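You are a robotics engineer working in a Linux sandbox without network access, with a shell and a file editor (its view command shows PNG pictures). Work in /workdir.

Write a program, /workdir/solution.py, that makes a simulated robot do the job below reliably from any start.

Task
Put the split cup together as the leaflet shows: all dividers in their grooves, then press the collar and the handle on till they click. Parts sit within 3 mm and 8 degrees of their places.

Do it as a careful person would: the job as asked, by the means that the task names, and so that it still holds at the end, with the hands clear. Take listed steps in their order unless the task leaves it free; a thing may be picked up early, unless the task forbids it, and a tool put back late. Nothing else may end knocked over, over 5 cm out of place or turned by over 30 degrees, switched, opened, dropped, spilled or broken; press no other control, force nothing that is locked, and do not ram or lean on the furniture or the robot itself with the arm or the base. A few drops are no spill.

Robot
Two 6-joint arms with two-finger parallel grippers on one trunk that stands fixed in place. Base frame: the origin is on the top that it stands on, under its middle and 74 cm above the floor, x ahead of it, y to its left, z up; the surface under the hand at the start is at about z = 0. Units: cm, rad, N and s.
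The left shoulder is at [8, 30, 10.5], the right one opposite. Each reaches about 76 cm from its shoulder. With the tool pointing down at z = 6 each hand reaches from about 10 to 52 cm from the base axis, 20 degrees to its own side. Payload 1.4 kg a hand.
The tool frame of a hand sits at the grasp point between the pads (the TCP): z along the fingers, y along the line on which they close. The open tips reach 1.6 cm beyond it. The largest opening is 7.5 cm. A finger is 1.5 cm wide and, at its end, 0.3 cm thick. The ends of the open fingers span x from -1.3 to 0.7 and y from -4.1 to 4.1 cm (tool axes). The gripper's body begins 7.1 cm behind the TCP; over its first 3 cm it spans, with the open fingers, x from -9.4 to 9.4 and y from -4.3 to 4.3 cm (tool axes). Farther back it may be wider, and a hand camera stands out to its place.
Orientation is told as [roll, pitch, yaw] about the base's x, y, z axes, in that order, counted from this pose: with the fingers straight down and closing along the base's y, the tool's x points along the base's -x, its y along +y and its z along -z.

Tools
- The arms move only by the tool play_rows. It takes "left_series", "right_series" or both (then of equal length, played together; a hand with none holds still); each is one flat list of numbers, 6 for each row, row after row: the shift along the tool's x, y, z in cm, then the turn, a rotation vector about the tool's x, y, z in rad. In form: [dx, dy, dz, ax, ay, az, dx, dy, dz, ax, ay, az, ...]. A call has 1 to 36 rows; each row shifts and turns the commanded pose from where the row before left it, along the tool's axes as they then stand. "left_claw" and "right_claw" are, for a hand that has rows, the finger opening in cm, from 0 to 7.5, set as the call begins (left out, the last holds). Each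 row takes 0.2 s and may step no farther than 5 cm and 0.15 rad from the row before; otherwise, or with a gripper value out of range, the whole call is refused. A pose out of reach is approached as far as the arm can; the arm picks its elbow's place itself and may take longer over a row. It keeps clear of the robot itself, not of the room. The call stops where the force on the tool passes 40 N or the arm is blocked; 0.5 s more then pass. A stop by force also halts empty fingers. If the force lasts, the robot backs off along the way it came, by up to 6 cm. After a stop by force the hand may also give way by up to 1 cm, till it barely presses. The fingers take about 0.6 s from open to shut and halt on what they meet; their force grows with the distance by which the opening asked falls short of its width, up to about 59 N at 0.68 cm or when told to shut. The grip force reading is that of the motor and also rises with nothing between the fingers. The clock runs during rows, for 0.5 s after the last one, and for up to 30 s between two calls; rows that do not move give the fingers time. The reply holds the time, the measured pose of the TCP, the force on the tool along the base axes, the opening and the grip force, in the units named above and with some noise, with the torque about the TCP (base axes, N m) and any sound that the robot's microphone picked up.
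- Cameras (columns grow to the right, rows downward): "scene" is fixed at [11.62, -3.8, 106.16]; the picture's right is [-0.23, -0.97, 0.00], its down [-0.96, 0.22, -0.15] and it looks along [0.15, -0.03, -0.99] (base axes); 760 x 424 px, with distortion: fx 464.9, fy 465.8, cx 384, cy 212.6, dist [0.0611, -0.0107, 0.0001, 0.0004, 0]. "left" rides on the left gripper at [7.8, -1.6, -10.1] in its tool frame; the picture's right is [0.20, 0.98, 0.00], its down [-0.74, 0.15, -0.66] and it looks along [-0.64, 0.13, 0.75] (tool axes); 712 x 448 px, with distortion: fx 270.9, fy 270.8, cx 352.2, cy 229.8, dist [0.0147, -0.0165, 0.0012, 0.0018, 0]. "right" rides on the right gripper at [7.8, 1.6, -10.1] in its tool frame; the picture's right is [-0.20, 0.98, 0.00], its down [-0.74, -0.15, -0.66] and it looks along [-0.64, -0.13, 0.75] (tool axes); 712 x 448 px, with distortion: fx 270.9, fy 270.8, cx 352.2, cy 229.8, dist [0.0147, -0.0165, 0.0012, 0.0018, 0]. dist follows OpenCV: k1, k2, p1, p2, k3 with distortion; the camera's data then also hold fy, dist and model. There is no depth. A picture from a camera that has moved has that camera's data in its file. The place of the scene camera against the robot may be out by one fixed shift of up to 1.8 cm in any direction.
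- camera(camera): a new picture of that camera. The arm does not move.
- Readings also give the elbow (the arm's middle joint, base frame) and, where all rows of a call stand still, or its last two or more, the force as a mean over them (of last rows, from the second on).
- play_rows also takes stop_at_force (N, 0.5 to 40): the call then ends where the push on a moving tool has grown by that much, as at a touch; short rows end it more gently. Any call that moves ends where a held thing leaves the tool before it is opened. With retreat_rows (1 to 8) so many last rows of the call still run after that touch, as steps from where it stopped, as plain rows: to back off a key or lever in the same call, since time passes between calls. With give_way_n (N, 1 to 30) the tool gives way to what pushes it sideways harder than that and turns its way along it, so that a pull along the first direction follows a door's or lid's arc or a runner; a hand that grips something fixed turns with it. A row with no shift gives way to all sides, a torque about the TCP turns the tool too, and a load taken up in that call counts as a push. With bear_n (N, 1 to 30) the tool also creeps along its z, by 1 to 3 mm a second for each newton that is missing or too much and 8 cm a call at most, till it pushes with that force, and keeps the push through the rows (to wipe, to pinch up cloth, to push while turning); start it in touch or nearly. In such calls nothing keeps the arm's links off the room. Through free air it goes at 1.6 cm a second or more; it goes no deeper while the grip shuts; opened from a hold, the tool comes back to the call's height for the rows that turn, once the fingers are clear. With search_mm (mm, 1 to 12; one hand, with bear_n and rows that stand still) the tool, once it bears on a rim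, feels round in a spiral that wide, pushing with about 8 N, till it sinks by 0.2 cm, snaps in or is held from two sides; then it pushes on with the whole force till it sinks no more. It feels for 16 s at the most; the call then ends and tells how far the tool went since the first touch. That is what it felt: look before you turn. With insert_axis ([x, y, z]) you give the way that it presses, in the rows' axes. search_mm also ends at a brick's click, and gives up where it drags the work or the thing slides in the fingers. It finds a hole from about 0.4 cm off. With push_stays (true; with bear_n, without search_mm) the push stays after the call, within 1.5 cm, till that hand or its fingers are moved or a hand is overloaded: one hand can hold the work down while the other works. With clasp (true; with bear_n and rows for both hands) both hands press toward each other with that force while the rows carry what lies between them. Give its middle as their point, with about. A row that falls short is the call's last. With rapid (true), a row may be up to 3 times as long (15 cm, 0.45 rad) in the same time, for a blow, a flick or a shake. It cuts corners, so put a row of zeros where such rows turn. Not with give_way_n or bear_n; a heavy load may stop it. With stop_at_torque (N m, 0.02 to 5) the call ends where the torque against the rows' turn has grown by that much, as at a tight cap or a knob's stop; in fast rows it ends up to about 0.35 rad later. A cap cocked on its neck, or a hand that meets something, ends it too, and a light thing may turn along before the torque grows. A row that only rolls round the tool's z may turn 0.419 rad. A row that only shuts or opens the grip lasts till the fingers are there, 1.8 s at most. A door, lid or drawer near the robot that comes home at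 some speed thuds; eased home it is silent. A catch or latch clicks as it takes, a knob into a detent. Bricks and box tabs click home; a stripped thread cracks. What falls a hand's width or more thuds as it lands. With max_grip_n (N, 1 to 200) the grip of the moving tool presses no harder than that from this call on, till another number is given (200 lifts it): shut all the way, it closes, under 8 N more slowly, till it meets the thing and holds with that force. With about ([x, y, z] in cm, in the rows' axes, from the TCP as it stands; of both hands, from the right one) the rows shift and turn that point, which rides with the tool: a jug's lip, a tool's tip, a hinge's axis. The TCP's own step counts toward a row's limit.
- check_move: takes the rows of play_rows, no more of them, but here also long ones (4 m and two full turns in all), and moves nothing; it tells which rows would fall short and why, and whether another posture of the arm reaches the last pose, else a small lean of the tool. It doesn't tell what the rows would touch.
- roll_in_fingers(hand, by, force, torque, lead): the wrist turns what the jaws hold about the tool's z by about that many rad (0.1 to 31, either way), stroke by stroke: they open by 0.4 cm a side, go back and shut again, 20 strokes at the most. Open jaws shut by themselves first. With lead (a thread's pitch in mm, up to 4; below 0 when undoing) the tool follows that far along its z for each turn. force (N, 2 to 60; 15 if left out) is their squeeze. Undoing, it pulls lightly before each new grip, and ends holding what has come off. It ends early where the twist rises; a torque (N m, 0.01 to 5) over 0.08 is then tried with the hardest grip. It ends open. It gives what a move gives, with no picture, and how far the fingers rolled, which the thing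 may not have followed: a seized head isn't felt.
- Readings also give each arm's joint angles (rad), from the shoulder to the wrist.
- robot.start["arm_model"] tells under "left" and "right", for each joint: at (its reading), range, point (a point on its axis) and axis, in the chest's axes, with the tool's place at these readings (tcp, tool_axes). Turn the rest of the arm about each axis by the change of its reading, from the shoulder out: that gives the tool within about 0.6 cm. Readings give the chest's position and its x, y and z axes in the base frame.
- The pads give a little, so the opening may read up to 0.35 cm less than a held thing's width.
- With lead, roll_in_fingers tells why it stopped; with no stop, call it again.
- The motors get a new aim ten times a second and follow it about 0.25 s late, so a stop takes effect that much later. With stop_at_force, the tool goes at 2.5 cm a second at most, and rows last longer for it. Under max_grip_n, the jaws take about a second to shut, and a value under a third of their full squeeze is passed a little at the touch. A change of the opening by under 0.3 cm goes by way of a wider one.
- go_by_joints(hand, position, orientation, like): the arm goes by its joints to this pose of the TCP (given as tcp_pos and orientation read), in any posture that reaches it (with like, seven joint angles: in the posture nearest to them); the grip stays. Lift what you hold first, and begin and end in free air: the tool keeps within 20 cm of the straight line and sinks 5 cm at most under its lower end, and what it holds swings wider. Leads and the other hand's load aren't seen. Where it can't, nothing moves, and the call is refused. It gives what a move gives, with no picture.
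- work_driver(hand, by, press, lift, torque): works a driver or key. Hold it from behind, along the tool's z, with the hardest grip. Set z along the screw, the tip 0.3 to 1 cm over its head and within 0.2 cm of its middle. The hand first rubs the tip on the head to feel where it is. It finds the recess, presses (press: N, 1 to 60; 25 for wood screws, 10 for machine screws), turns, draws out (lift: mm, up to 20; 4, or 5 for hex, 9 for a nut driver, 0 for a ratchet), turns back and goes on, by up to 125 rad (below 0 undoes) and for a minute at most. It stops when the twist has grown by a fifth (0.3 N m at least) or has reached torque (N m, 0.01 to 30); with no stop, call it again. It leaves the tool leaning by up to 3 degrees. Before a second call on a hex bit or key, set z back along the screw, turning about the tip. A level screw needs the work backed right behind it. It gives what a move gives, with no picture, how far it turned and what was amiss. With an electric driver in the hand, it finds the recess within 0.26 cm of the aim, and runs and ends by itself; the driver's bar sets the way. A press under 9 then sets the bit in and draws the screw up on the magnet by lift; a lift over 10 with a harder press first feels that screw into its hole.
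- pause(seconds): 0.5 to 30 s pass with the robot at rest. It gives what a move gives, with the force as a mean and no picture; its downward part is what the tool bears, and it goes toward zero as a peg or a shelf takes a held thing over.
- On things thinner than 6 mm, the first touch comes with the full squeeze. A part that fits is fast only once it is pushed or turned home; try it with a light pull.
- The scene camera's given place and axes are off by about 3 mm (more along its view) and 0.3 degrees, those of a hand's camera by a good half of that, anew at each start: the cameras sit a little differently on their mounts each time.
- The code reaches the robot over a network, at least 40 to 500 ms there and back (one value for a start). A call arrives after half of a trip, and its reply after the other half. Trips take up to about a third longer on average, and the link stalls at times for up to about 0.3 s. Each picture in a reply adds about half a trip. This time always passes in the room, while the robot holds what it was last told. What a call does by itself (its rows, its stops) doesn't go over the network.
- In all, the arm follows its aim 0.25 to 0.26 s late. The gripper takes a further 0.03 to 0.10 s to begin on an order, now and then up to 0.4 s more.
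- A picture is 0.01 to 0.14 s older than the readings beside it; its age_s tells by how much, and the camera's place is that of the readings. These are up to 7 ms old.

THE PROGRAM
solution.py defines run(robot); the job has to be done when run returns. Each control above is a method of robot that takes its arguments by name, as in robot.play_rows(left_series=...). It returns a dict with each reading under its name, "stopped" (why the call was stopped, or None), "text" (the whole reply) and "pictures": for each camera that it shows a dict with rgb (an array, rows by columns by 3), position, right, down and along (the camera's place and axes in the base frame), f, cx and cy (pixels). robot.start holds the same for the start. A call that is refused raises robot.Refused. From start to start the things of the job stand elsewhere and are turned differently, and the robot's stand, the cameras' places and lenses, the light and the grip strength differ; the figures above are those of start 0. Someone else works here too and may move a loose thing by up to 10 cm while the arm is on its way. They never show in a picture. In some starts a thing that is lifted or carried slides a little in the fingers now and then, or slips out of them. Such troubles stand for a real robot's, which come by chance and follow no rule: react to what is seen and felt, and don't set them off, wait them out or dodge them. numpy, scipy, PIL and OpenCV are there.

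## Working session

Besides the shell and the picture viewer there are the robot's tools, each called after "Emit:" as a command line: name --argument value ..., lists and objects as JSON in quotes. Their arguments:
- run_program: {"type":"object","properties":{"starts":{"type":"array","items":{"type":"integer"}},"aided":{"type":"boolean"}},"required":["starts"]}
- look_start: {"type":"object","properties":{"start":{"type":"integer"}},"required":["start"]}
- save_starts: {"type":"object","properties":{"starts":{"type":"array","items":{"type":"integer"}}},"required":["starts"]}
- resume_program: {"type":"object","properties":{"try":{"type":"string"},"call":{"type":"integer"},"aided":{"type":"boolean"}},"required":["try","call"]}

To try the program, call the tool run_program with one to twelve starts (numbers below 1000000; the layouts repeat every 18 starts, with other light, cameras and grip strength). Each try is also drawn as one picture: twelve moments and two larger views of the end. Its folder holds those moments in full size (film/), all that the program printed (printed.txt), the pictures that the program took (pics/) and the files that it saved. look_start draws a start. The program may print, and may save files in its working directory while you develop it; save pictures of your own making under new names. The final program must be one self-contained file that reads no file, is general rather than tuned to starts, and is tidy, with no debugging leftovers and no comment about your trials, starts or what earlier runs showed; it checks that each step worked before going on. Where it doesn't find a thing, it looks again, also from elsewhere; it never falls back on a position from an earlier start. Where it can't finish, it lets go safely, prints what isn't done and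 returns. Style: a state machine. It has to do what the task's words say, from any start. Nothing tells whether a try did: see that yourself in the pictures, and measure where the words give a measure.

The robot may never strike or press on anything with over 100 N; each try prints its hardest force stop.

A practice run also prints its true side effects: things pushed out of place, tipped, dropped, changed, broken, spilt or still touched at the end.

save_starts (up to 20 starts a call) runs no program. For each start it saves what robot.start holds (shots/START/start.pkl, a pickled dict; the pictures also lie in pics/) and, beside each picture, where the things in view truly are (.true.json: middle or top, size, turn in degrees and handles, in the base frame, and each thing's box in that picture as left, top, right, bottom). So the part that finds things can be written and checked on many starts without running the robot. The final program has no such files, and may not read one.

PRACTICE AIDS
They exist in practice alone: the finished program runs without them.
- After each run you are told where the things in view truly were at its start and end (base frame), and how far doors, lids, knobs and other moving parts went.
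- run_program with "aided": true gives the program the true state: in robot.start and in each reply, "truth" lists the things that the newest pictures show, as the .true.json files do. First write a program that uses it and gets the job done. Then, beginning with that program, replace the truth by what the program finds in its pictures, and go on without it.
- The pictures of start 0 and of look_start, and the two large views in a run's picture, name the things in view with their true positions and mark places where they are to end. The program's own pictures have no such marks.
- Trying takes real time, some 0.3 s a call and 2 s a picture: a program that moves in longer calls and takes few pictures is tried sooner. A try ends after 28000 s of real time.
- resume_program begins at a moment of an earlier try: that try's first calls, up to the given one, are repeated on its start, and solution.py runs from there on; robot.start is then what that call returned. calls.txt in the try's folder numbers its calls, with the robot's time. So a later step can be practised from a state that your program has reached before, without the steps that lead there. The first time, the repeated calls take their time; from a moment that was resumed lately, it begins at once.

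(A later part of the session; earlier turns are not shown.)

```bash
cd /workdir; cat src/f_cell.py
```

```text
# ---------------------------------------------------------------- the work cell

class Trouble(Exception):
    """A step did not work out; the state machine takes stock and tries again."""


FIT_NOISE = spread(0.015, 0.0015)
NO_SLACK = np.zeros((6, 6))
GOOD_FIT, SURE_FIT, FEWEST_EDGES = 0.42, 0.72, 50
PARKED = np.array([0.2, -0.25, -0.1, -0.3, 0, 0])
LEAN = {False: 0.015, True: 0.2}
VIEW_AXES = np.array([tool_axes(radians(heading), radians(tilt), radians(roll))
                      for heading in range(-180, 180, 15) for tilt in (-5, 8, 20, 32, 45, 58)
                      for roll in (0, 30, -30, 60, -60, 90, -90)])


def shortest_route(lengths, free):
    """The nodes after node 0 on the shortest route to node 1 whose legs are all free, or None."""
    passed = set()
    while True:
        distances, before = dijkstra(lengths, indices=0, return_predecessors=True)
        if np.isinf(distances[1]):
            return None
        route = [1]
        while route[0]:
            route.insert(0, before[route[0]])
        for a, b in sorted(zip(route, route[1:]), key=min):
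            if (a, b) not in passed and not free(a, b):
                lengths[a, b] = lengths[b, a] = np.inf
                break
            passed.add((a, b))
        else:
            return route[1:]


class SceneCamera:
    name = "scene"

    def __init__(self, robot, belief):
        self.robot, self.belief, self.frame = robot, belief, None
        self.slot = belief.new_slot([1.0] * 3 + [0.006] * 3)

    def picture(self):
        view = View(self.robot.camera(camera="scene")["pictures"]["scene"], self)
        self.frame = view.frame
        return view

    def camera(self):
        return self.belief.guess(self.frame, self.slot)


class Cell:
    """What is known of the things and the arms, and the ways to look at them and move among them."""

    def __init__(self, robot):
        self.belief = belief = Belief()
        self.arms = self.left, self.right = Arm(robot, "left", belief), Arm(robot, "right", belief)
        self.scene = SceneCamera(robot, belief)
        self.board, self.cup = Thing(belief, "board"), Thing(belief, "cup", CUP)
        self.parts = [Thing(belief, *step) for step in STEPS]
        self.seated = []

    def other(self, arm):
        return self.right if arm is self.left else self.left

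    @property
    def clicks(self):
        return self.left.clicks + self.right.clicks

    def fixtures(self):
        if not self.board.known:
            return [(POLE, HERE), (UNSURVEYED, HERE)]
        T = self.board.pose
        on_board = [(BOARD, HERE), (LEAFLET, HERE), *FITTINGS]
        return [(TABLE, HERE), (POLE, HERE)] + [(solid, T @ place) for solid, place in on_board]

    def things(self, *but):
        return [(thing.kind.solid, thing.pose) for thing in [self.cup, *self.parts] if thing.known and thing not in but]

    def obstacles(self, arm, *but):
        return self.fixtures() + self.things(arm.load, *but) + self.other(arm).bodies()

    def seats(self, part):
        seat = self.cup.pose @ part.seat
        return [seat] if part.kind.twin is None else [seat, seat @ part.kind.twin]

    def on_board(self, point, margin=0.0):
        place = apply(inv(self.board.pose), point)[:2]
        return np.all((place > BOARD.low[:2] - margin) & (place < BOARD.high[:2] + margin))

    # -- seeing

    def _built_in(self, thing):
        """The parts that are fitted as one with the cup, once they hide much of it."""
        return self.seated if thing is self.cup and len(self.seated) >= 4 else []

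    def _members(self, thing):
        members = [(thing.kind.solid, HERE)] + [(NEST, HERE)] * (thing is self.cup)
        return members + [(part.kind.solid, part.seat) for part in self._built_in(thing)]

    def _in_the_way(self, eye, thing, grow=0.06):
        """What may hide the thing, in the camera's frame."""
        solids = [(solid, T, grow) for solid, T in self.things(thing, *self._built_in(thing))]
        if self.board.known:
            solids += [(solid, T, 0.05) for solid, T in self.fixtures()[3:]]
            if thing.kind.solid.shade == "dark":
                solids.append((BOARD, self.board.pose, 0.25))
        solids += [(solid, T, 0.3 + grow) for arm in self.arms if arm is not eye for solid, T in arm.bodies()]
        back = inv(eye.camera().pose)
        return [(solid, back @ T, by) for solid, T, by in solids]

    def _fit(self, thing, view):
        """Fits a thing where it is believed to be; a good fit goes into the belief."""
        guess = view.eye.camera().inverse() @ thing.guess()
        cov, ray = self.belief.spread_of(guess) + FIT_NOISE, inv(guess.pose)[:3, 3] - thing.kind.solid.middle
        cov[:3, :3] += np.outer(ray, ray) * thing.kind.depth_doubt ** 2
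        fit = view.locate(self._members(thing), guess.pose, cov, self._in_the_way(view.eye, thing))
        DBG_fit(self, view.eye, view, thing, guess, fit, GOOD_FIT)  #DBG
        good = fit.merit >= GOOD_FIT and (thing is not self.cup or fit.count >= FEWEST_EDGES)
        if good:
            self.belief.absorb(guess, cov, fit)
        return good, fit.merit, fit.count

    def sight(self, thing, *views, slacks=(NO_SLACK,)):
        """Measures a thing in pictures from which nothing has moved since; False if it is not seen in any.

        `slacks` are ever wider covariances by which it may have moved. A wider one is taken only
        if all the pictures together fit clearly better with it.
        """
        before, best = self.belief.save(), (-np.inf, False, None)
        for rank, slack in enumerate(slacks):
            for order in [views, views[::-1]][:len(views) if rank else 1]:
                self.belief.restore(before)
                thing.loosen(slack)
                DBG_hold()  #DBG
                good, merits, counts = zip(*(self._fit(thing, view) for view in order))
                edges = sum(counts) + 1
                score = np.dot(merits, counts) / edges - rank * (0.03 + 2 / edges)
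                DBG_release(score > best[0] and (any(good) or not rank), rank, score)  #DBG
                if score > best[0] and (any(good) or not rank):
                    best = score, any(good), self.belief.save()
            if best[0] > SURE_FIT:
                break
        DBG_flush()  #DBG
        self.belief.restore(best[2] if best[1] else before)
        return best[1]

    def look(self, eye, *things):
        """One picture; gives those of the things that were seen where they are believed to be."""
        view = eye.picture()
        return [thing for thing in things if thing.known and self.sight(thing, view)]

    def lying(self, thing, T, shift, turn, lean):
        """The covariance of a thing that lies at about this pose."""
        middle = pose(apply(T, thing.kind.solid.middle))
        return carry_spread(spread([shift, shift, 0.03 + 3 * lean], [lean, lean, turn]), middle, T)

    def lay(self, thing, T, shift=1.0, turn=0.1, astray=False):
        """Believes that the thing lies at about this pose; the cup also tells where the board is."""
        if thing is self.cup:
            level = pose((*T[:2, 3], BOARD_TOP), rz(yaw_of(T)))
            self.board.put(None, level, spread([shift, shift, 0.03], [0.002, 0.002, turn]))
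            self.cup.put(self.board, HERE, spread([0.06, 0.06, 0.01], [0.002, 0.002, 0.01]))
        else:
            thing.put(self.board, inv(self.board.pose) @ T, self.lying(thing, T, shift, turn, LEAN[astray]))

    def _seeds(self, thing, view, near, astray):
        """Places where the thing's middle may be: patches of its colour, or for the cup all that both arms reach."""
        frame, solid = view.eye.camera().pose, thing.kind.solid
        if thing is self.cup:
            seeds = np.array([(x, y, 5.0) for x in range(23, 42, 6) for y in range(-21, 16, 5)])
            return list(seeds[view.open_to_view(apply(inv(frame), seeds))])
        xs, ys = np.meshgrid(np.arange(10, 56, 0.5), np.arange(-54, 44, 0.5))
        heights = np.full_like(xs, BOARD_TOP + 0.6 * min(solid.high - solid.low))
        grid = apply(inv(frame), np.stack([xs, ys, heights], axis=-1))
        seeds = apply(frame, view.blobs(solid.shade, grid, solid.radius, self._in_the_way(view.eye, thing, 0.5), 12))
        seeds = [seed for seed in seeds if seed[0] > 13 and (astray or self.on_board(seed, 3.0))]
        return seeds[:4] if near is None else [near] + [seed for seed in seeds if norm(seed - near) < 13][:2]

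    def search(self, thing, view, near=None, astray=False):
        """Searches the picture, or its part near a place, for a loose thing; gives merit and pose.

        A thing that is `astray` may lie off the board, or lean on something.
        """
        thing.forget()
        kind, camera, lean = thing.kind, view.eye.camera(), LEAN[astray]
        back, eye_at, members = inv(camera.pose), camera.pose[:3, 3], self._members(thing)
        others = self._in_the_way(view.eye, thing)

        def on_ray(T, point):
            """T, moved at its height till its middle is seen where this point is."""
            middle, ray = apply(T, kind.solid.middle), point - eye_at
            return shifted(T, eye_at + ray * (middle[2] - eye_at[2]) / min(ray[2], -1) - middle)

        def slide(rank, level, T, by):
            reach = by * view.focal[0] / max(apply(back @ T, kind.solid.middle)[2], 5)
            score, found = view.slide(members, back @ T, reach, scale=2 + int(reach > 40))
            return score * 0.93 ** (rank > 1), rank, level, on_ray(T, apply(camera.pose @ found, kind.solid.middle))

        slid = [slide(0, BOARD_TOP, self.board.pose @ holder, 1.0) for holder in HOLDERS if thing.holder is not None]
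        for seed in self._seeds(thing, view, near, astray):
            level = BOARD_TOP if thing is self.cup or self.on_board(seed) else 0.0
            slid += [slide(rank, level, on_ray(kind.resting(rz(yaw) @ rest, 0, 0, level), seed), 2 + 0.25 * kind.solid.radius)
                     for rank, rest in enumerate(kind.rests[:None if astray else kind.usual]) for yaw in np.arange(0, 2 * pi, pi / 12)]
        if thing is self.cup:
            members += [(part.kind.solid, part.holder) for part in self.parts if part.holder is not None]
        slid = [max((slide(rank, level, kind.resting(rz(turn) @ T[:3, :3], *apply(T, kind.solid.middle)[:2], level), 1.0)
                     for turn in (-0.09, 0, 0.09)), key=lambda s: s[0])
                for _, rank, level, T in sorted(slid, key=lambda s: -s[0])[:40]]
        best, taken = (0.0, None), self.things() + self.fixtures()[3:] * self.board.known
        slid = (s for s in sorted(slid, key=lambda s: -s[0]) if astray or gap([(kind.solid, s[3])], taken, 0.0) > -0.35)
        for _, rank, level, T in islice(slid, 8):
            cov = self.lying(thing, T, 0.6, 0.12, lean) + carry_spread(self.belief.spread_of(camera), camera.pose, T)
            fit = view.locate(members, back @ T, cov, others)
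            in_sight = view.open_to_view(apply(fit.pose, kind.solid.points), others).mean()
            merit = fit.merit * min(1.0, 1.5 * in_sight) * 0.9 ** (rank > 1)
            if merit > best[0] and view.has_shade(kind.solid, fit.pose, others):
                seen = camera.pose @ fit.pose
                upright = rz(rotvec(seen[:3, :3] @ T[:3, :3].T)[2]) @ T[:3, :3]
                best = merit, seen if astray else kind.resting(upright, *apply(seen, kind.solid.middle)[:2], level)
        DBG_search(self, view.eye, view, thing, best)  #DBG
        return best

    # -- moving

    def clearance(self, arm, q, obstacles, opening=None, enough=3.0):
        bodies = arm.bodies(q, opening)
        load = [(arm.load.kind.solid, bodies[2][1] @ arm.load.local)] if arm.load else []
        return min(gap(bodies + load, obstacles, enough), gap(bodies[:4] + load, bodies[-1:], enough))

    def displaced(self, arm, q, by):
        """The joints for the tool, or the foot of its load, shifted so; the hand leans where its joints require it."""
        T, pivot, offsets = arm.tool_at(q), np.zeros(3), arm.belief.mean[arm.offsets]
        if arm.load:
            corners = apply(arm.load.local, arm.load.kind.solid.corners)
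            heights = apply(T, corners)[:, 2]
            pivot = corners[heights < heights.min() + 1].mean(0)

        def miss(joints):
            U = arm.tool_at(joints)
            return np.r_[apply(U, pivot) - apply(T, pivot) - by, 4 * rotvec(U[:3, :3] @ T[:3, :3].T)]

        bounds = [within_limits(limit, JOINT_ROOM) + offsets for limit in (JOINT_LOW, JOINT_HIGH)]
        return least_squares(miss, np.clip(q, *bounds), bounds=bounds, xtol=1e-3, max_nfev=12).x

    def way(self, arm, goal, opening=None):
        """Joint stops that lead to the goal clear of everything, or None.

        The stops are chosen from poses above and behind the way's two ends, and from random high ones.
        """
        start, obstacles = arm.joints, self.obstacles(arm)
        ends = [(arm.tool_at(q)[:3, 3], self.clearance(arm, q, obstacles, opening)) for q in (start, goal)]
        if ends[1][1] < 0 or arm.room(arm.tool_at(goal)) < 0:
            return None

        def clear(q, wanted):
            """The pose keeps the wanted clearance, or near the way's two ends about what they have."""
            tip = arm.tool_at(q)[:3, 3]
            need = min(wanted, *(room - 0.15 + 0.3 * max(norm((tip - at)[:2]), norm(tip - at) - 5) for at, room in ends))
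            return need <= -0.3 or self.clearance(arm, q, obstacles, opening, need + 0.01) >= need

        def free(a, b, wanted):
            count = int(np.abs(b - a) @ JOINT_REACH / 2.5) + 2
            return all(clear(a + (b - a) * k / count, wanted) for k in sorted(range(1, count), key=lambda k: -(k & -k)))

        if free(start, goal, 2.5):
            return [goal]
        stops = [self.displaced(arm, q, distance * direction) for q in (start, goal)
                 for direction in (Z, -arm.tool_at(q)[:3, 2]) for distance in (2, 4.5, 7.5, 11)]
        for wanted, more in ((2.5, 8), (1.0, 12), (1.0, 30)):
            for _ in range(more):
                middle = start + (goal - start) * DICE.uniform()
                middle[1:4] += (PARKED - middle)[1:4] * DICE.uniform(0.3, 1)
                stops.append(within_limits(middle + DICE.normal(0, 0.01 * more + 0.1, 6), JOINT_ROOM))
            nodes = np.array([start, goal] + [q for q in stops if clear(q, wanted)])
            route = shortest_route(norm((nodes[:, None] - nodes) * JOINT_REACH, axis=2) + 2,
                                   lambda a, b: free(nodes[a], nodes[b], wanted))
            if route:
                return list(nodes[route])
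        return None

    def reach(self, arm, goal, opening=None):
        """Goes to these joint angles, anew from where the arm falls short. Gives False if there is no way."""
        for _ in range(3):
            stops = self.way(arm, goal, opening)
            if stops is None or arm.travel(stops, opening):
                return stops is not None
            if arm.reply["stopped"]:
                raise Trouble(f"the {arm.name} arm was stopped on its way")
        return False

    def move(self, arm, goal, opening=None):
        """Goes to these joint angles; the other arm makes way if it must."""
        if not (self.reach(arm, goal, opening) or (self.park(self.other(arm)) and self.reach(arm, goal, opening))):
            raise Trouble(f"the {arm.name} arm found no free way")

    def park(self, arm):
        """Takes an empty hand up and aside; True if it has gone there."""
        goal = PARKED * [np.sign(arm.shoulder[1]), 1, 1, 1, 1, 1]
        return not arm.load and norm(goal - arm.joints) > 0.2 and self.reach(arm, goal)

    def has_room(self, arm, T):
        """Whether the arm reaches this tool pose, and all of it behind the fingers fits there."""
        bulk = arm.bodies(joints_for(arm.shoulder, T))[2:]
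        return arm.room(T) > 0 and gap(bulk, self.obstacles(arm), 0.0) > -0.25

    def vantages(self, arm, target, wishes, distance, subject=(), avoid=(), margin=2.0, size=1.5):
        """Joint angles from which the arm's camera sees the target, the best first.

        `wishes` are the directions to look along. The `subject` things do not count as being in the way
        of the target and what lies within `size` of it.
        """
        eye = arm.mount[:3, 3]
        poses, costs = [], []
        for slant, extra in ((0.33, 0.0), (0.5, 0.15)):
            directions = VIEW_AXES @ unit(np.array([-slant, -0.05 * eye[1], 1]))
            off = np.arccos(np.clip(directions @ unit(np.array(wishes, float)).T, -1, 1)).min(1)
            for stretch in (1.0, 1.15, 1.35, 1.6):
                stack = np.tile(HERE, (len(VIEW_AXES), 1, 1))
                stack[:, :3, :3], stack[:, :3, 3] = VIEW_AXES, target - stretch * distance * directions - VIEW_AXES @ eye
                poses.append(stack)
                costs.append(off + extra + 0.8 * (stretch - 1))
        poses, costs = np.vstack(poses), np.concatenate(costs)
        keep = (arm.room(poses) > 1.5 * JOINT_ROOM) & (poses[:, 2, 3] > (7.0 if self.board.known else 19.0))
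        poses, joints = poses[keep], joints_for(arm.shoulder, poses[keep])
        costs = costs[keep] + 0.06 * norm(joints - arm.joints, axis=1)
        order = np.argsort(costs)[:3000]
        poses, joints = poses[order], joints[order]
        obstacles = self.obstacles(arm) + list(avoid)
        screens = self.things(arm.load, *subject) + self.other(arm).bodies() + list(avoid)
        eyes = poses[:, :3, :3] @ eye + poses[:, :3, 3]
        hidden = [sum(solid.hides(apply(inv(T), target + size * off), apply(inv(T), eyes)) for solid, T in screens) > 0
                  for off in (0 * X, X, -X, Y, -Y)]
        outline = np.vstack([apply(T, solid.corners) for solid, T in arm.hand(HERE, 7.5)[2:]] + [(0, 0, 1.6)])
        outlines = outline @ poses[:, :3, :3].transpose(0, 2, 1) + poses[:, None, :3, 3]
        for k in np.flatnonzero((np.mean(hidden, axis=0) < 0.3) & clear_of(outlines, obstacles, margin))[:300]:
            if self.clearance(arm, joints[k], obstacles, 7.5, margin) >= margin:
                yield joints[k]

    def watch(self, arm, target, wishes, distance, **options):
        """Brings an empty hand's camera to bear on the target. Gives False if it cannot."""
        vantages = self.vantages(arm, np.array(target, float), wishes, distance, **options)
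        return any(self.reach(arm, q, 7.5) for q in islice(vantages, 6))
```

```bash
cd /workdir; cat src/g_plan.py
```

```text
# ---------------------------------------------------------------- choosing grips

HOVER = 1.6


@dataclass
class Hold:
    """An arm with a grip on a part at some pose, and how awkward that is."""
    arm: Arm
    grip: Grip
    place: np.ndarray
    cost: float


@dataclass
class Plan:
    """How to pick a part up, and then to seat it, hand it over, or put it down in a handier way."""
    pick: Hold
    cost: float
    seat: Hold = None
    meeting: np.ndarray = None
    spot: np.ndarray = None


def from_above(tool):
    return tool[2, 2] < -0.45


class Planner:
    """Finds grips for one part that leave the joints this `room`; `shunned` ones have failed and count as awkward."""

    def __init__(self, cell, part, shunned=(), room=JOINT_ROOM):
        self.cell, self.part, self.kind, self.shunned, self.room = cell, part, part.kind, shunned, room
        self.obstacles = cell.fixtures() + cell.things(part)
        self.seats = cell.seats(part)
        self.seatings = [hold for T in self.seats for hold in self.holds(T, self.kind.seating, self.kind.entry + HOVER, 0.5)]
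        self._meetings = {}

    def hold(self, arm, grip, place, rise, slack=None):
        """The hold, if the hand reaches it, and `rise` above it, and fits there."""
        T = place @ grip.tool
        room = arm.room(np.array([T, shifted(T, rise * Z)])).min()
        if room < self.room:
            return None
        bodies = arm.bodies(joints_for(arm.shoulder, T), grip.opening if slack is None else grip.width + slack)
        around = self.obstacles + [(self.kind.solid, place)]
        bulk = min(gap(bodies[2:], around, 2.5), gap(bodies[:4], bodies[-1:], 2.5))
        if bulk < 0.35 or gap([(s, shifted(P, 0.1 * Z)) for s, P in bodies[:2]], around, 0.1) < 0.03:
            return None
        fingers = gap(bodies[:2], self.obstacles[3:], 0.8)
        failures = self.shunned.count(grip.number)
        return Hold(arm, grip, place, grip.cost + 0.04 / room + 0.3 * (2.5 - bulk) + (0.8 - fingers) + 0.8 * failures)

    def holds(self, place, grips, rise, slack=None):
        found = (self.hold(arm, grip, place, rise, slack) for arm in self.cell.arms for grip in grips)
        return sorted(filter(None, found), key=lambda hold: hold.cost)

    def picks(self, place):
        down = [grip for grip in self.kind.seating + self.kind.carrying if from_above(place @ grip.tool)]
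        return self.holds(place, down, 2.5)

    def meeting(self, giver, gives, seat):
        """Where in the air the seating hand can take the part from the other one: (cost, pose) or None."""
        key = giver.name, id(gives), id(seat.grip)
        if key not in self._meetings:
            self._meetings[key] = self._find_meeting(giver, gives, seat.arm, seat.grip)
        return self._meetings[key]

    def _find_meeting(self, giver, gives, taker, takes):
        between = gap(giver.hand(gives.tool, gives.width + 1.0), taker.hand(takes.tool, takes.opening), 2.0)
        if between < 0.5:
            return None
        spots = [(x, y, z) for x in (24, 30, 36, 42) for y in (-10, -3, 3, 10) for z in (15, 19, 23)]
        tools = np.tile(HERE, (len(spots), len(MEETING_AXES), 1, 1))
        tools[..., :3, :3], tools[..., :3, 3] = MEETING_AXES, np.array(spots)[:, None]
        places = tools.reshape(-1, 4, 4) @ inv(takes.tool)
        room = np.minimum.reduce([giver.room(places @ gives.tool), giver.room(places @ gives.tool @ pose(-3 * Z)),
                                  taker.room(places @ takes.tool), taker.room(places @ takes.tool @ pose(-4 * Z))])
        for k in np.argsort(0.01 * places[:, 2, 3] - np.minimum(room, 0.4))[:60]:
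            if room[k] < 2 * self.room:
                break
            one = giver.bodies(joints_for(giver.shoulder, places[k] @ gives.tool), gives.width)
            two = taker.bodies(joints_for(taker.shoulder, places[k] @ takes.tool), takes.opening)
            if min(gap(one + two + [(self.kind.solid, places[k])], self.obstacles), gap(one[4:], two), gap(one, two[4:])) >= 3:
                return 0.04 / room[k] + 0.5 * (2.0 - between), places[k]
        return None

    def onward(self, pick, limit=np.inf):
        """The best way to the seat for a part in this hold, if it costs less than the limit."""
        best, tried = None, 0
        for seat in self.seatings:
            cost = pick.cost + seat.cost
            if seat.arm is pick.arm and seat.grip is pick.grip and cost < limit:
                best, limit = Plan(pick, cost, seat), cost
        for seat in self.seatings:
            cost = pick.cost + seat.cost + 3.0
            if seat.arm is not pick.arm and cost < limit and tried < 4:
                tried += 1
                meeting = self.meeting(pick.arm, pick.grip, seat)
                if meeting and cost + meeting[0] < limit:
                    limit = cost + meeting[0]
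                    best = Plan(pick, limit, seat, meeting[1])
        return best

    def from_rest(self, picks, limit=np.inf):
        best = None
        for pick in picks:
            best = self.onward(pick, best.cost if best else limit) or best
        return best

    def spots(self, R):
        """Free places on the board for the part, turned by R and then any way about the vertical."""
        board, solid = self.cell.board.pose, self.kind.solid
        for x, y in ((13, 0), (20, 0), (9, 14), (0, 14), (-9, 13), (-17, 13), (26, 5), (-20, 0.5)):
            centre = apply(board, (x, y, 0))
            for yaw in np.arange(0, 2 * pi, pi / 6):
                spot = self.kind.resting(rz(yaw) @ R, *centre[:2], BOARD_TOP)
                if gap([(solid, spot)], self.obstacles[3:], 1.0) >= 1.0:
                    yield spot

    def low_spots(self, arm):
        """Free places that the arm reaches with the part, which it tips as little as it must."""
        T = self.part.pose
        for tip in (np.eye(3), rx(0.4), rx(-0.4), ry(0.4), ry(-0.4)):
            for spot in self.spots(tip @ T[:3, :3]):
                tool = spot @ inv(self.part.local)
                if arm.room(np.array([tool, shifted(tool, 2.5 * Z)])).min() > self.room:
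                    if gap(arm.bodies(joints_for(arm.shoulder, tool), arm.opening + 0.6), self.obstacles, 0.1) > 0:
                        yield spot

    def set_down(self, picks):
        """The best plan that first lays the part down somewhere else, turned over as little as may be."""
        up = self.part.pose[2, :3]
        for rest in sorted(self.kind.rests[:self.kind.usual], key=lambda rest: -rest[2] @ up):
            best, limit = None, np.inf
            for spot in self.spots(rest):
                downs = (self.hold(pick.arm, pick.grip, spot, 2.5) for pick in picks if from_above(spot @ pick.grip.tool))
                down = next(filter(None, downs), None)
                if down:
                    pick = next(pick for pick in picks if pick.arm is down.arm and pick.grip is down.grip)
                    then = self.from_rest(self.picks(spot)[:8], limit - pick.cost - down.cost)
                    if then:
                        limit = pick.cost + down.cost + then.cost
                        best = Plan(pick, limit, spot=spot)
            if best:
                return best
        return None

    def plan(self):
        """The best plan for the part as it lies."""
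        picks = self.picks(self.part.pose)
        return self.from_rest(picks) or self.set_down(picks)

    def plan_from_hand(self, arm):
        """The best plan for a part that is held already, however it has slid."""
        held = Hold(arm, replace(arm.grip, tool=inv(self.part.local)), self.part.pose, 0.0)
        self.seatings += filter(None, (self.hold(arm, held.grip, seat, self.kind.entry + HOVER, 0.5) for seat in self.seats))
        return self.onward(held) or self.set_down([held])

    def pressing(self):
        return next(iter(self.holds(self.part.pose, self.kind.pressing, 2.5)), None)


MEETING_AXES = np.array([tool_axes(radians(heading), radians(tilt), radians(roll))
                         for heading in range(-120, 121, 20) for tilt in (15, 35, 55, 75, 95)
                         for roll in range(-90, 91, 30)])
```

```bash
cd /workdir; sed -n 1,290p src/h_job.py
```

```text
# ---------------------------------------------------------------- the job

MOST_SETBACKS = 9
NUDGED = (spread(0.03, 0.005), spread(0.5, 0.1))
WIGGLES = (0, 0, 1, 0, 1.3, 1, 0, 1.3)
OVERVIEWS = (("right", (32, -8, 3), (0.4, 0.45, -0.8)), ("right", (33, -26, 2), (0.5, 0.0, -0.85)),
             ("left", (34, 8, 3), (0.0, -0.6, -0.8)), ("right", (42, -12, 2), (0.5, 0.4, -0.8)),
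             ("left", (33, 24, 2), (0.5, 0.0, -0.85)), ("right", (24, -38, 2), (0.1, -0.5, -0.85)))


class Job:
    """The state machine. Each state does one step, checks it, and gives the next state."""

    def __init__(self, robot):
        self.robot, self.cell = robot, Cell(robot)
        self.part = self.plan = self.arm = None
        self.shunned = []
        self.setbacks = self.tries = self.presses = self.clicks = 0

    def run(self, state):
        while state:
            DBG("STATE", state.__name__, self.part and self.part.name)  #DBG
            DBG_snap(self, state)  #DBG
            try:
                state = state()
            except (Trouble, self.robot.Refused) as trouble:
                DBG("TROUBLE", trouble)  #DBG
                print(f"{state.__name__}: {trouble}")
                self.setbacks += 1
                if state in (self.give_up, self.finish):
                    state = self.finish if state == self.give_up else self.report
                else:
                    state = self.recover if self.setbacks <= MOST_SETBACKS else self.give_up

    # -- finding the cup and the parts

    def _overviews(self):
        """Takes one picture after another of the places where the work can be."""
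        cell = self.cell
        for side, target, wish in OVERVIEWS:
            arm = getattr(cell, side)
            cell.park(cell.other(arm))
            if cell.watch(arm, target, [wish], 27):
                yield arm.picture()

    def survey(self):
        cell = self.cell
        for arm in cell.arms:
            cell.park(arm)
        for view in self._overviews():
            merit, found = cell.search(cell.cup, view)
            if merit > 0.55 and any(self._lay_out(view, found @ pose(R=rz(turn))) for turn in (0, pi)):
                if self._calibrate(view.eye) and self._calibrate(cell.other(view.eye)):
                    return self.choose
            for thing in (*cell.parts, cell.cup, cell.board):
                thing.forget()
        raise Trouble("the cup is not to be seen")

    def _lay_out(self, view, T):
        """Supposes that the cup stands at this pose; True if the dividers are then seen in their holders."""
        cell = self.cell
        cell.lay(cell.cup, T, 3.0, 0.15)
        standing = [part for part in cell.parts if part.holder is not None]
        for part in standing:
            part.put(cell.board, part.holder, spread([0.15, 0.05, 0.03], [0.02, 0.005, 0.015]))
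        return cell.sight(cell.cup, view) and sum(cell.sight(part, view) for part in standing) >= 2

    def _calibrate(self, arm):
        """Looks at the cup from several sides, which tells the errors of the arm's readings."""
        cell, toward = self.cell, -np.sign(arm.shoulder[1])
        cell.park(cell.other(arm))
        seen = 0
        for wish, distance in (((0.1, 0.6 * toward, -0.8), 27), ((0.65, 0.3 * toward, -0.7), 22), ((-0.2, 0.6 * toward, -0.75), 22)):
            if cell.watch(arm, apply(cell.cup.pose, (0, 0, 5)), [wish], distance, subject=[cell.cup], margin=4.0):
                seen += cell.cup in cell.look(arm, cell.cup, *cell.parts)
        return seen >= 2

    def choose(self):
        cell = self.cell
        left = [part for part in cell.parts if part not in cell.seated]
        if not left:
            return self.finish
        self.part, self.shunned, self.setbacks, self.presses, self.clicks = left[0], [], 0, 0, cell.clicks
        return self.make_plan if self.part.known and cell.seated else self.find

    def _close_views(self, place):
        """Takes pictures of a place from near by, each from another side."""
        cell = self.cell
        for arm in sorted(cell.arms, key=lambda arm: norm(place - arm.shoulder)):
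            outward = unit((place - arm.shoulder) * [1, 1, 0])
            cell.park(cell.other(arm))
            for side, slant in ((0.7, 0.55), (-0.7, 0.55), (0, 0.2)):
                if cell.watch(arm, place, [rz(side) @ (slant * outward - 0.8 * Z)], 19, size=2.5):
                    yield arm.picture()

    def _look_closely(self, part, place, astray):
        """Searches for the part around this place; True if two views agree on how it lies."""
        cell, finds = self.cell, []
        for taken, view in enumerate(islice(self._close_views(place), 4)):
            cell.sight(cell.cup, view)
            merit, T = cell.search(part, view, place, astray)
            if merit > GOOD_FIT:
                twins = [T] if part.kind.twin is None else [T, T @ part.kind.twin]
                offs = [twist_between(A, B) for A in twins for other, B in finds if merit + other > 0.95]
                if any(norm(off[:3]) < 2.5 and norm(off[3:]) < 0.3 for off in offs):
                    cell.lay(part, T, astray=astray)
                    if cell.sight(part, view):
                        return True
                finds.append((merit, T))
                place = apply(T, part.kind.solid.middle)
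            elif len(finds) < taken:
                break
        part.forget()
        return False

    def _hunt(self, part, astray):
        """Looks for a part where it was last, then in one picture after another; True if it is found."""
        cell, tried = self.cell, []

        def pictures():
            for arm in cell.arms:
                cell.park(arm)
            yield cell.scene.picture()
            yield from self._overviews()

        if part.last_seen is not None and self._look_closely(part, np.r_[apply(part.last_seen, part.kind.solid.middle)[:2], BOARD_TOP + 1], astray):
            return True
        for view in pictures():
            cell.sight(cell.cup, view)
            merit, T = cell.search(part, view, None, astray)
            if merit > 0.4:
                place = apply(T, part.kind.solid.middle)
                if all(norm(place - other) > 3 or merit > before + 0.08 for before, other in tried):
                    if self._look_closely(part, place, astray):
                        return True
                    tried.append((merit, place))
        return False

    def find(self):
        """Finds the part, and the other loose ones, which may be in the way."""
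        for part in self.cell.parts:
            if not part.known and not self._hunt(part, False) and part is self.part and not self._hunt(part, True):
                raise Trouble(f"the {part.name} is not to be seen")
        DBG([(part.name, apply(part.pose, part.kind.solid.middle)) for part in self.cell.parts[4:] if part.known])  #DBG
        return self.make_plan

    def make_plan(self):
        held = self.part.parent in self.cell.arms
        planners = (Planner(self.cell, self.part, self.shunned, room) for room in (JOINT_ROOM, JOINT_ROOM / 2))
        self.plan = next(filter(None, (each.plan_from_hand(self.arm) if held else each.plan() for each in planners)), None)
        DBG_plan(self.plan)  #DBG
        if self.plan is None and held:
            return self.put_aside
        if self.plan is None:
            self.part.forget()
            raise Trouble(f"no grip takes the {self.part.name} to its seat")
        return self._carry_on() if held else self.pick

    def _carry_on(self):
        if self.plan.spot is not None:
            return self.set_down
        return self.bring if self.plan.meeting is None else self.hand_over

    # -- gripping and letting go

    def _need_room(self, arm, T):
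        if not self.cell.has_room(arm, T):
            raise Trouble(f"the {arm.name} hand has no room where it should go")

    def _go(self, arm, T, step=1.5):
        self._need_room(arm, T)
        if not arm.go(T, step):
            raise Trouble(f"the {arm.name} hand was stopped")

    def _settle(self, arm, goal, within=0.12):
        """Brings the tool to a pose as nearly as its joints allow."""
        for _ in range(4):
            self._go(arm, goal)
            miss = twist_between(arm.pose, goal)
            if norm(miss[:3]) < within and norm(miss[3:]) < 0.02:
                break

    def _sink(self, arm, *depths):
        """Moves the aim straight down through these depths, also in touch; False if the arm is stopped."""
        return arm.steer([np.r_[-depth * arm.pose[2, :3], 0, 0, 0] for depth in depths])

    def _see_lying(self, view):
        """Measures a part that lies still, but may have been pushed a little."""
        cell, part = self.cell, self.part
        cell.sight(cell.cup, view)
        slacks = [cell.lying(part, part.pose, shift, turn, lean) for shift, turn, lean in ((0.03, 0.005, 0.003), (0.6, 0.12, 0.03))]
        return cell.sight(part, view, slacks=slacks)

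    def _approach(self, arm, grip, way, distances):
        """Closes in on the part along `way`, with a look before each step."""
        cell, part = self.cell, self.part
        for distance in distances:
            if part.parent in cell.arms:
                self._see_load(arm)
            elif not self._see_lying(arm.picture()):
                part.forget()
                raise Trouble(f"the {part.name} is no longer where it was")
            self._need_room(arm, part.pose @ grip.tool)
            self._settle(arm, shifted(part.pose @ grip.tool, -distance * way))

    def _grasp(self, arm, grip):
        """Shuts the fingers, which draw the part between them into line."""
        part = self.part
        off = twist_between(arm.pose, part.pose @ grip.tool) * [1, 0, 1, 0, 1, 0]
        arm.set_fingers(0)
        DBG_arm(arm, "grasped", off)  #DBG
        if not arm.grips(grip):
            self.shunned.append(grip.number)
            arm.set_fingers(grip.opening)
            raise Trouble(f"the fingers did not shut on the {part.name} as they should")
        cov = carry_spread(spread([0.15, 0.08, 0.15], [0.02, 0.04, 0.02]), grip.tool, HERE)
        part.put(arm, nudge(HERE, off) @ inv(grip.tool), cov)
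        arm.load, arm.grip, self.arm = part, grip, arm

    def _holding(self, *helpers):
        """Measures how the part sits in the fingers, where it may have slid; False if it is not seen there."""
        cell, part, arm = self.cell, self.part, self.arm
        slides = [carry_spread(spread([slide, 0.01, slide], [0.004, turn, 0.004]), arm.grip.tool, HERE)
                  for slide, turn in ((0.03, 0.006), (0.35, 0.1), (0.7, 0.35))]
        views = [eye.picture() for eye in (arm, *helpers)]
        for view in views:
            cell.sight(cell.cup, view)
        return cell.sight(part, *views, slacks=slides) and arm.grips(arm.grip)

    def _see_load(self, *helpers):
        if not self._holding(*helpers):
            raise Trouble(f"the {self.part.name} is not in the hand as it should be")

    def _let_go(self, parent):
        """Eases the push, opens the fingers a little and lifts them clear."""
        arm, part, T = self.arm, self.part, self.part.pose
        if arm.lag[2] < -0.5:
            self._sink(arm, arm.lag[2] + 0.3, arm.lag[2] + 0.3)
        arm.set_fingers(min(7.5, arm.grip.width + 0.6))
        part.put(parent, inv(parent.pose) @ T, spread(0.2, 0.03))
        arm.load = None
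        arm.go(shifted(arm.pose, 3.5 * Z))

    def _above(self, hold):
        """Brings the open hand over its grip on the part."""
        arm, T = hold.arm, self.part.pose @ hold.grip.tool
        self.cell.park(self.cell.other(arm))
        self.cell.move(arm, self.cell.displaced(arm, joints_for(arm.shoulder, T), 4.5 * Z), hold.grip.opening)

    def pick(self):
        arm, grip = self.plan.pick.arm, self.plan.pick.grip
        self._above(self.plan.pick)
        self._approach(arm, grip, -Z, (2.3, 0.0))
        self._grasp(arm, grip)
        self._go(arm, shifted(arm.pose, 2.5 * Z), 0.8)
        DBG_arm(arm, "lifted")  #DBG
        self._see_load()
        return self._carry_on()

    def _lay_down(self, spot):
        """Lowers the part, from just over this pose, onto the board and lets go."""
        self._settle(self.arm, shifted(spot @ inv(self.part.local), 0.6 * Z), 0.2)
        self._sink(self.arm, 0.3, 0.6, 0.9, 1.1, 1.1)
        DBG_arm(self.arm, "set down", twist_between(spot, self.part.pose))  #DBG
        self._let_go(self.cell.board)

    def set_down(self):
        """Lays the part down where another grip can take it to its seat."""
        cell, arm, part, spot = self.cell, self.arm, self.part, self.plan.spot
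        cell.move(arm, joints_for(arm.shoulder, shifted(spot @ self.plan.pick.grip.tool, 2.5 * Z)))
        self._see_load()
        self._lay_down(spot)
        cell.lay(part, spot, 0.4, 0.06)
        if not self._see_lying(arm.picture()):
            part.forget()
            return self.find
        return self.make_plan

    def put_aside(self):
        """Lays the part down on a free place, however it is held."""
        cell, arm, part = self.cell, self.arm, self.part
        for spot in Planner(cell, part).low_spots(arm):
            stops = cell.way(arm, joints_for(arm.shoulder, shifted(spot @ inv(part.local), 2.5 * Z)))
            if stops is not None and arm.travel(stops):
                self._lay_down(spot)
                part.forget()
                return self.find
        raise Trouble(f"there is no place to lay the {part.name} down")

    def hand_over(self):
```

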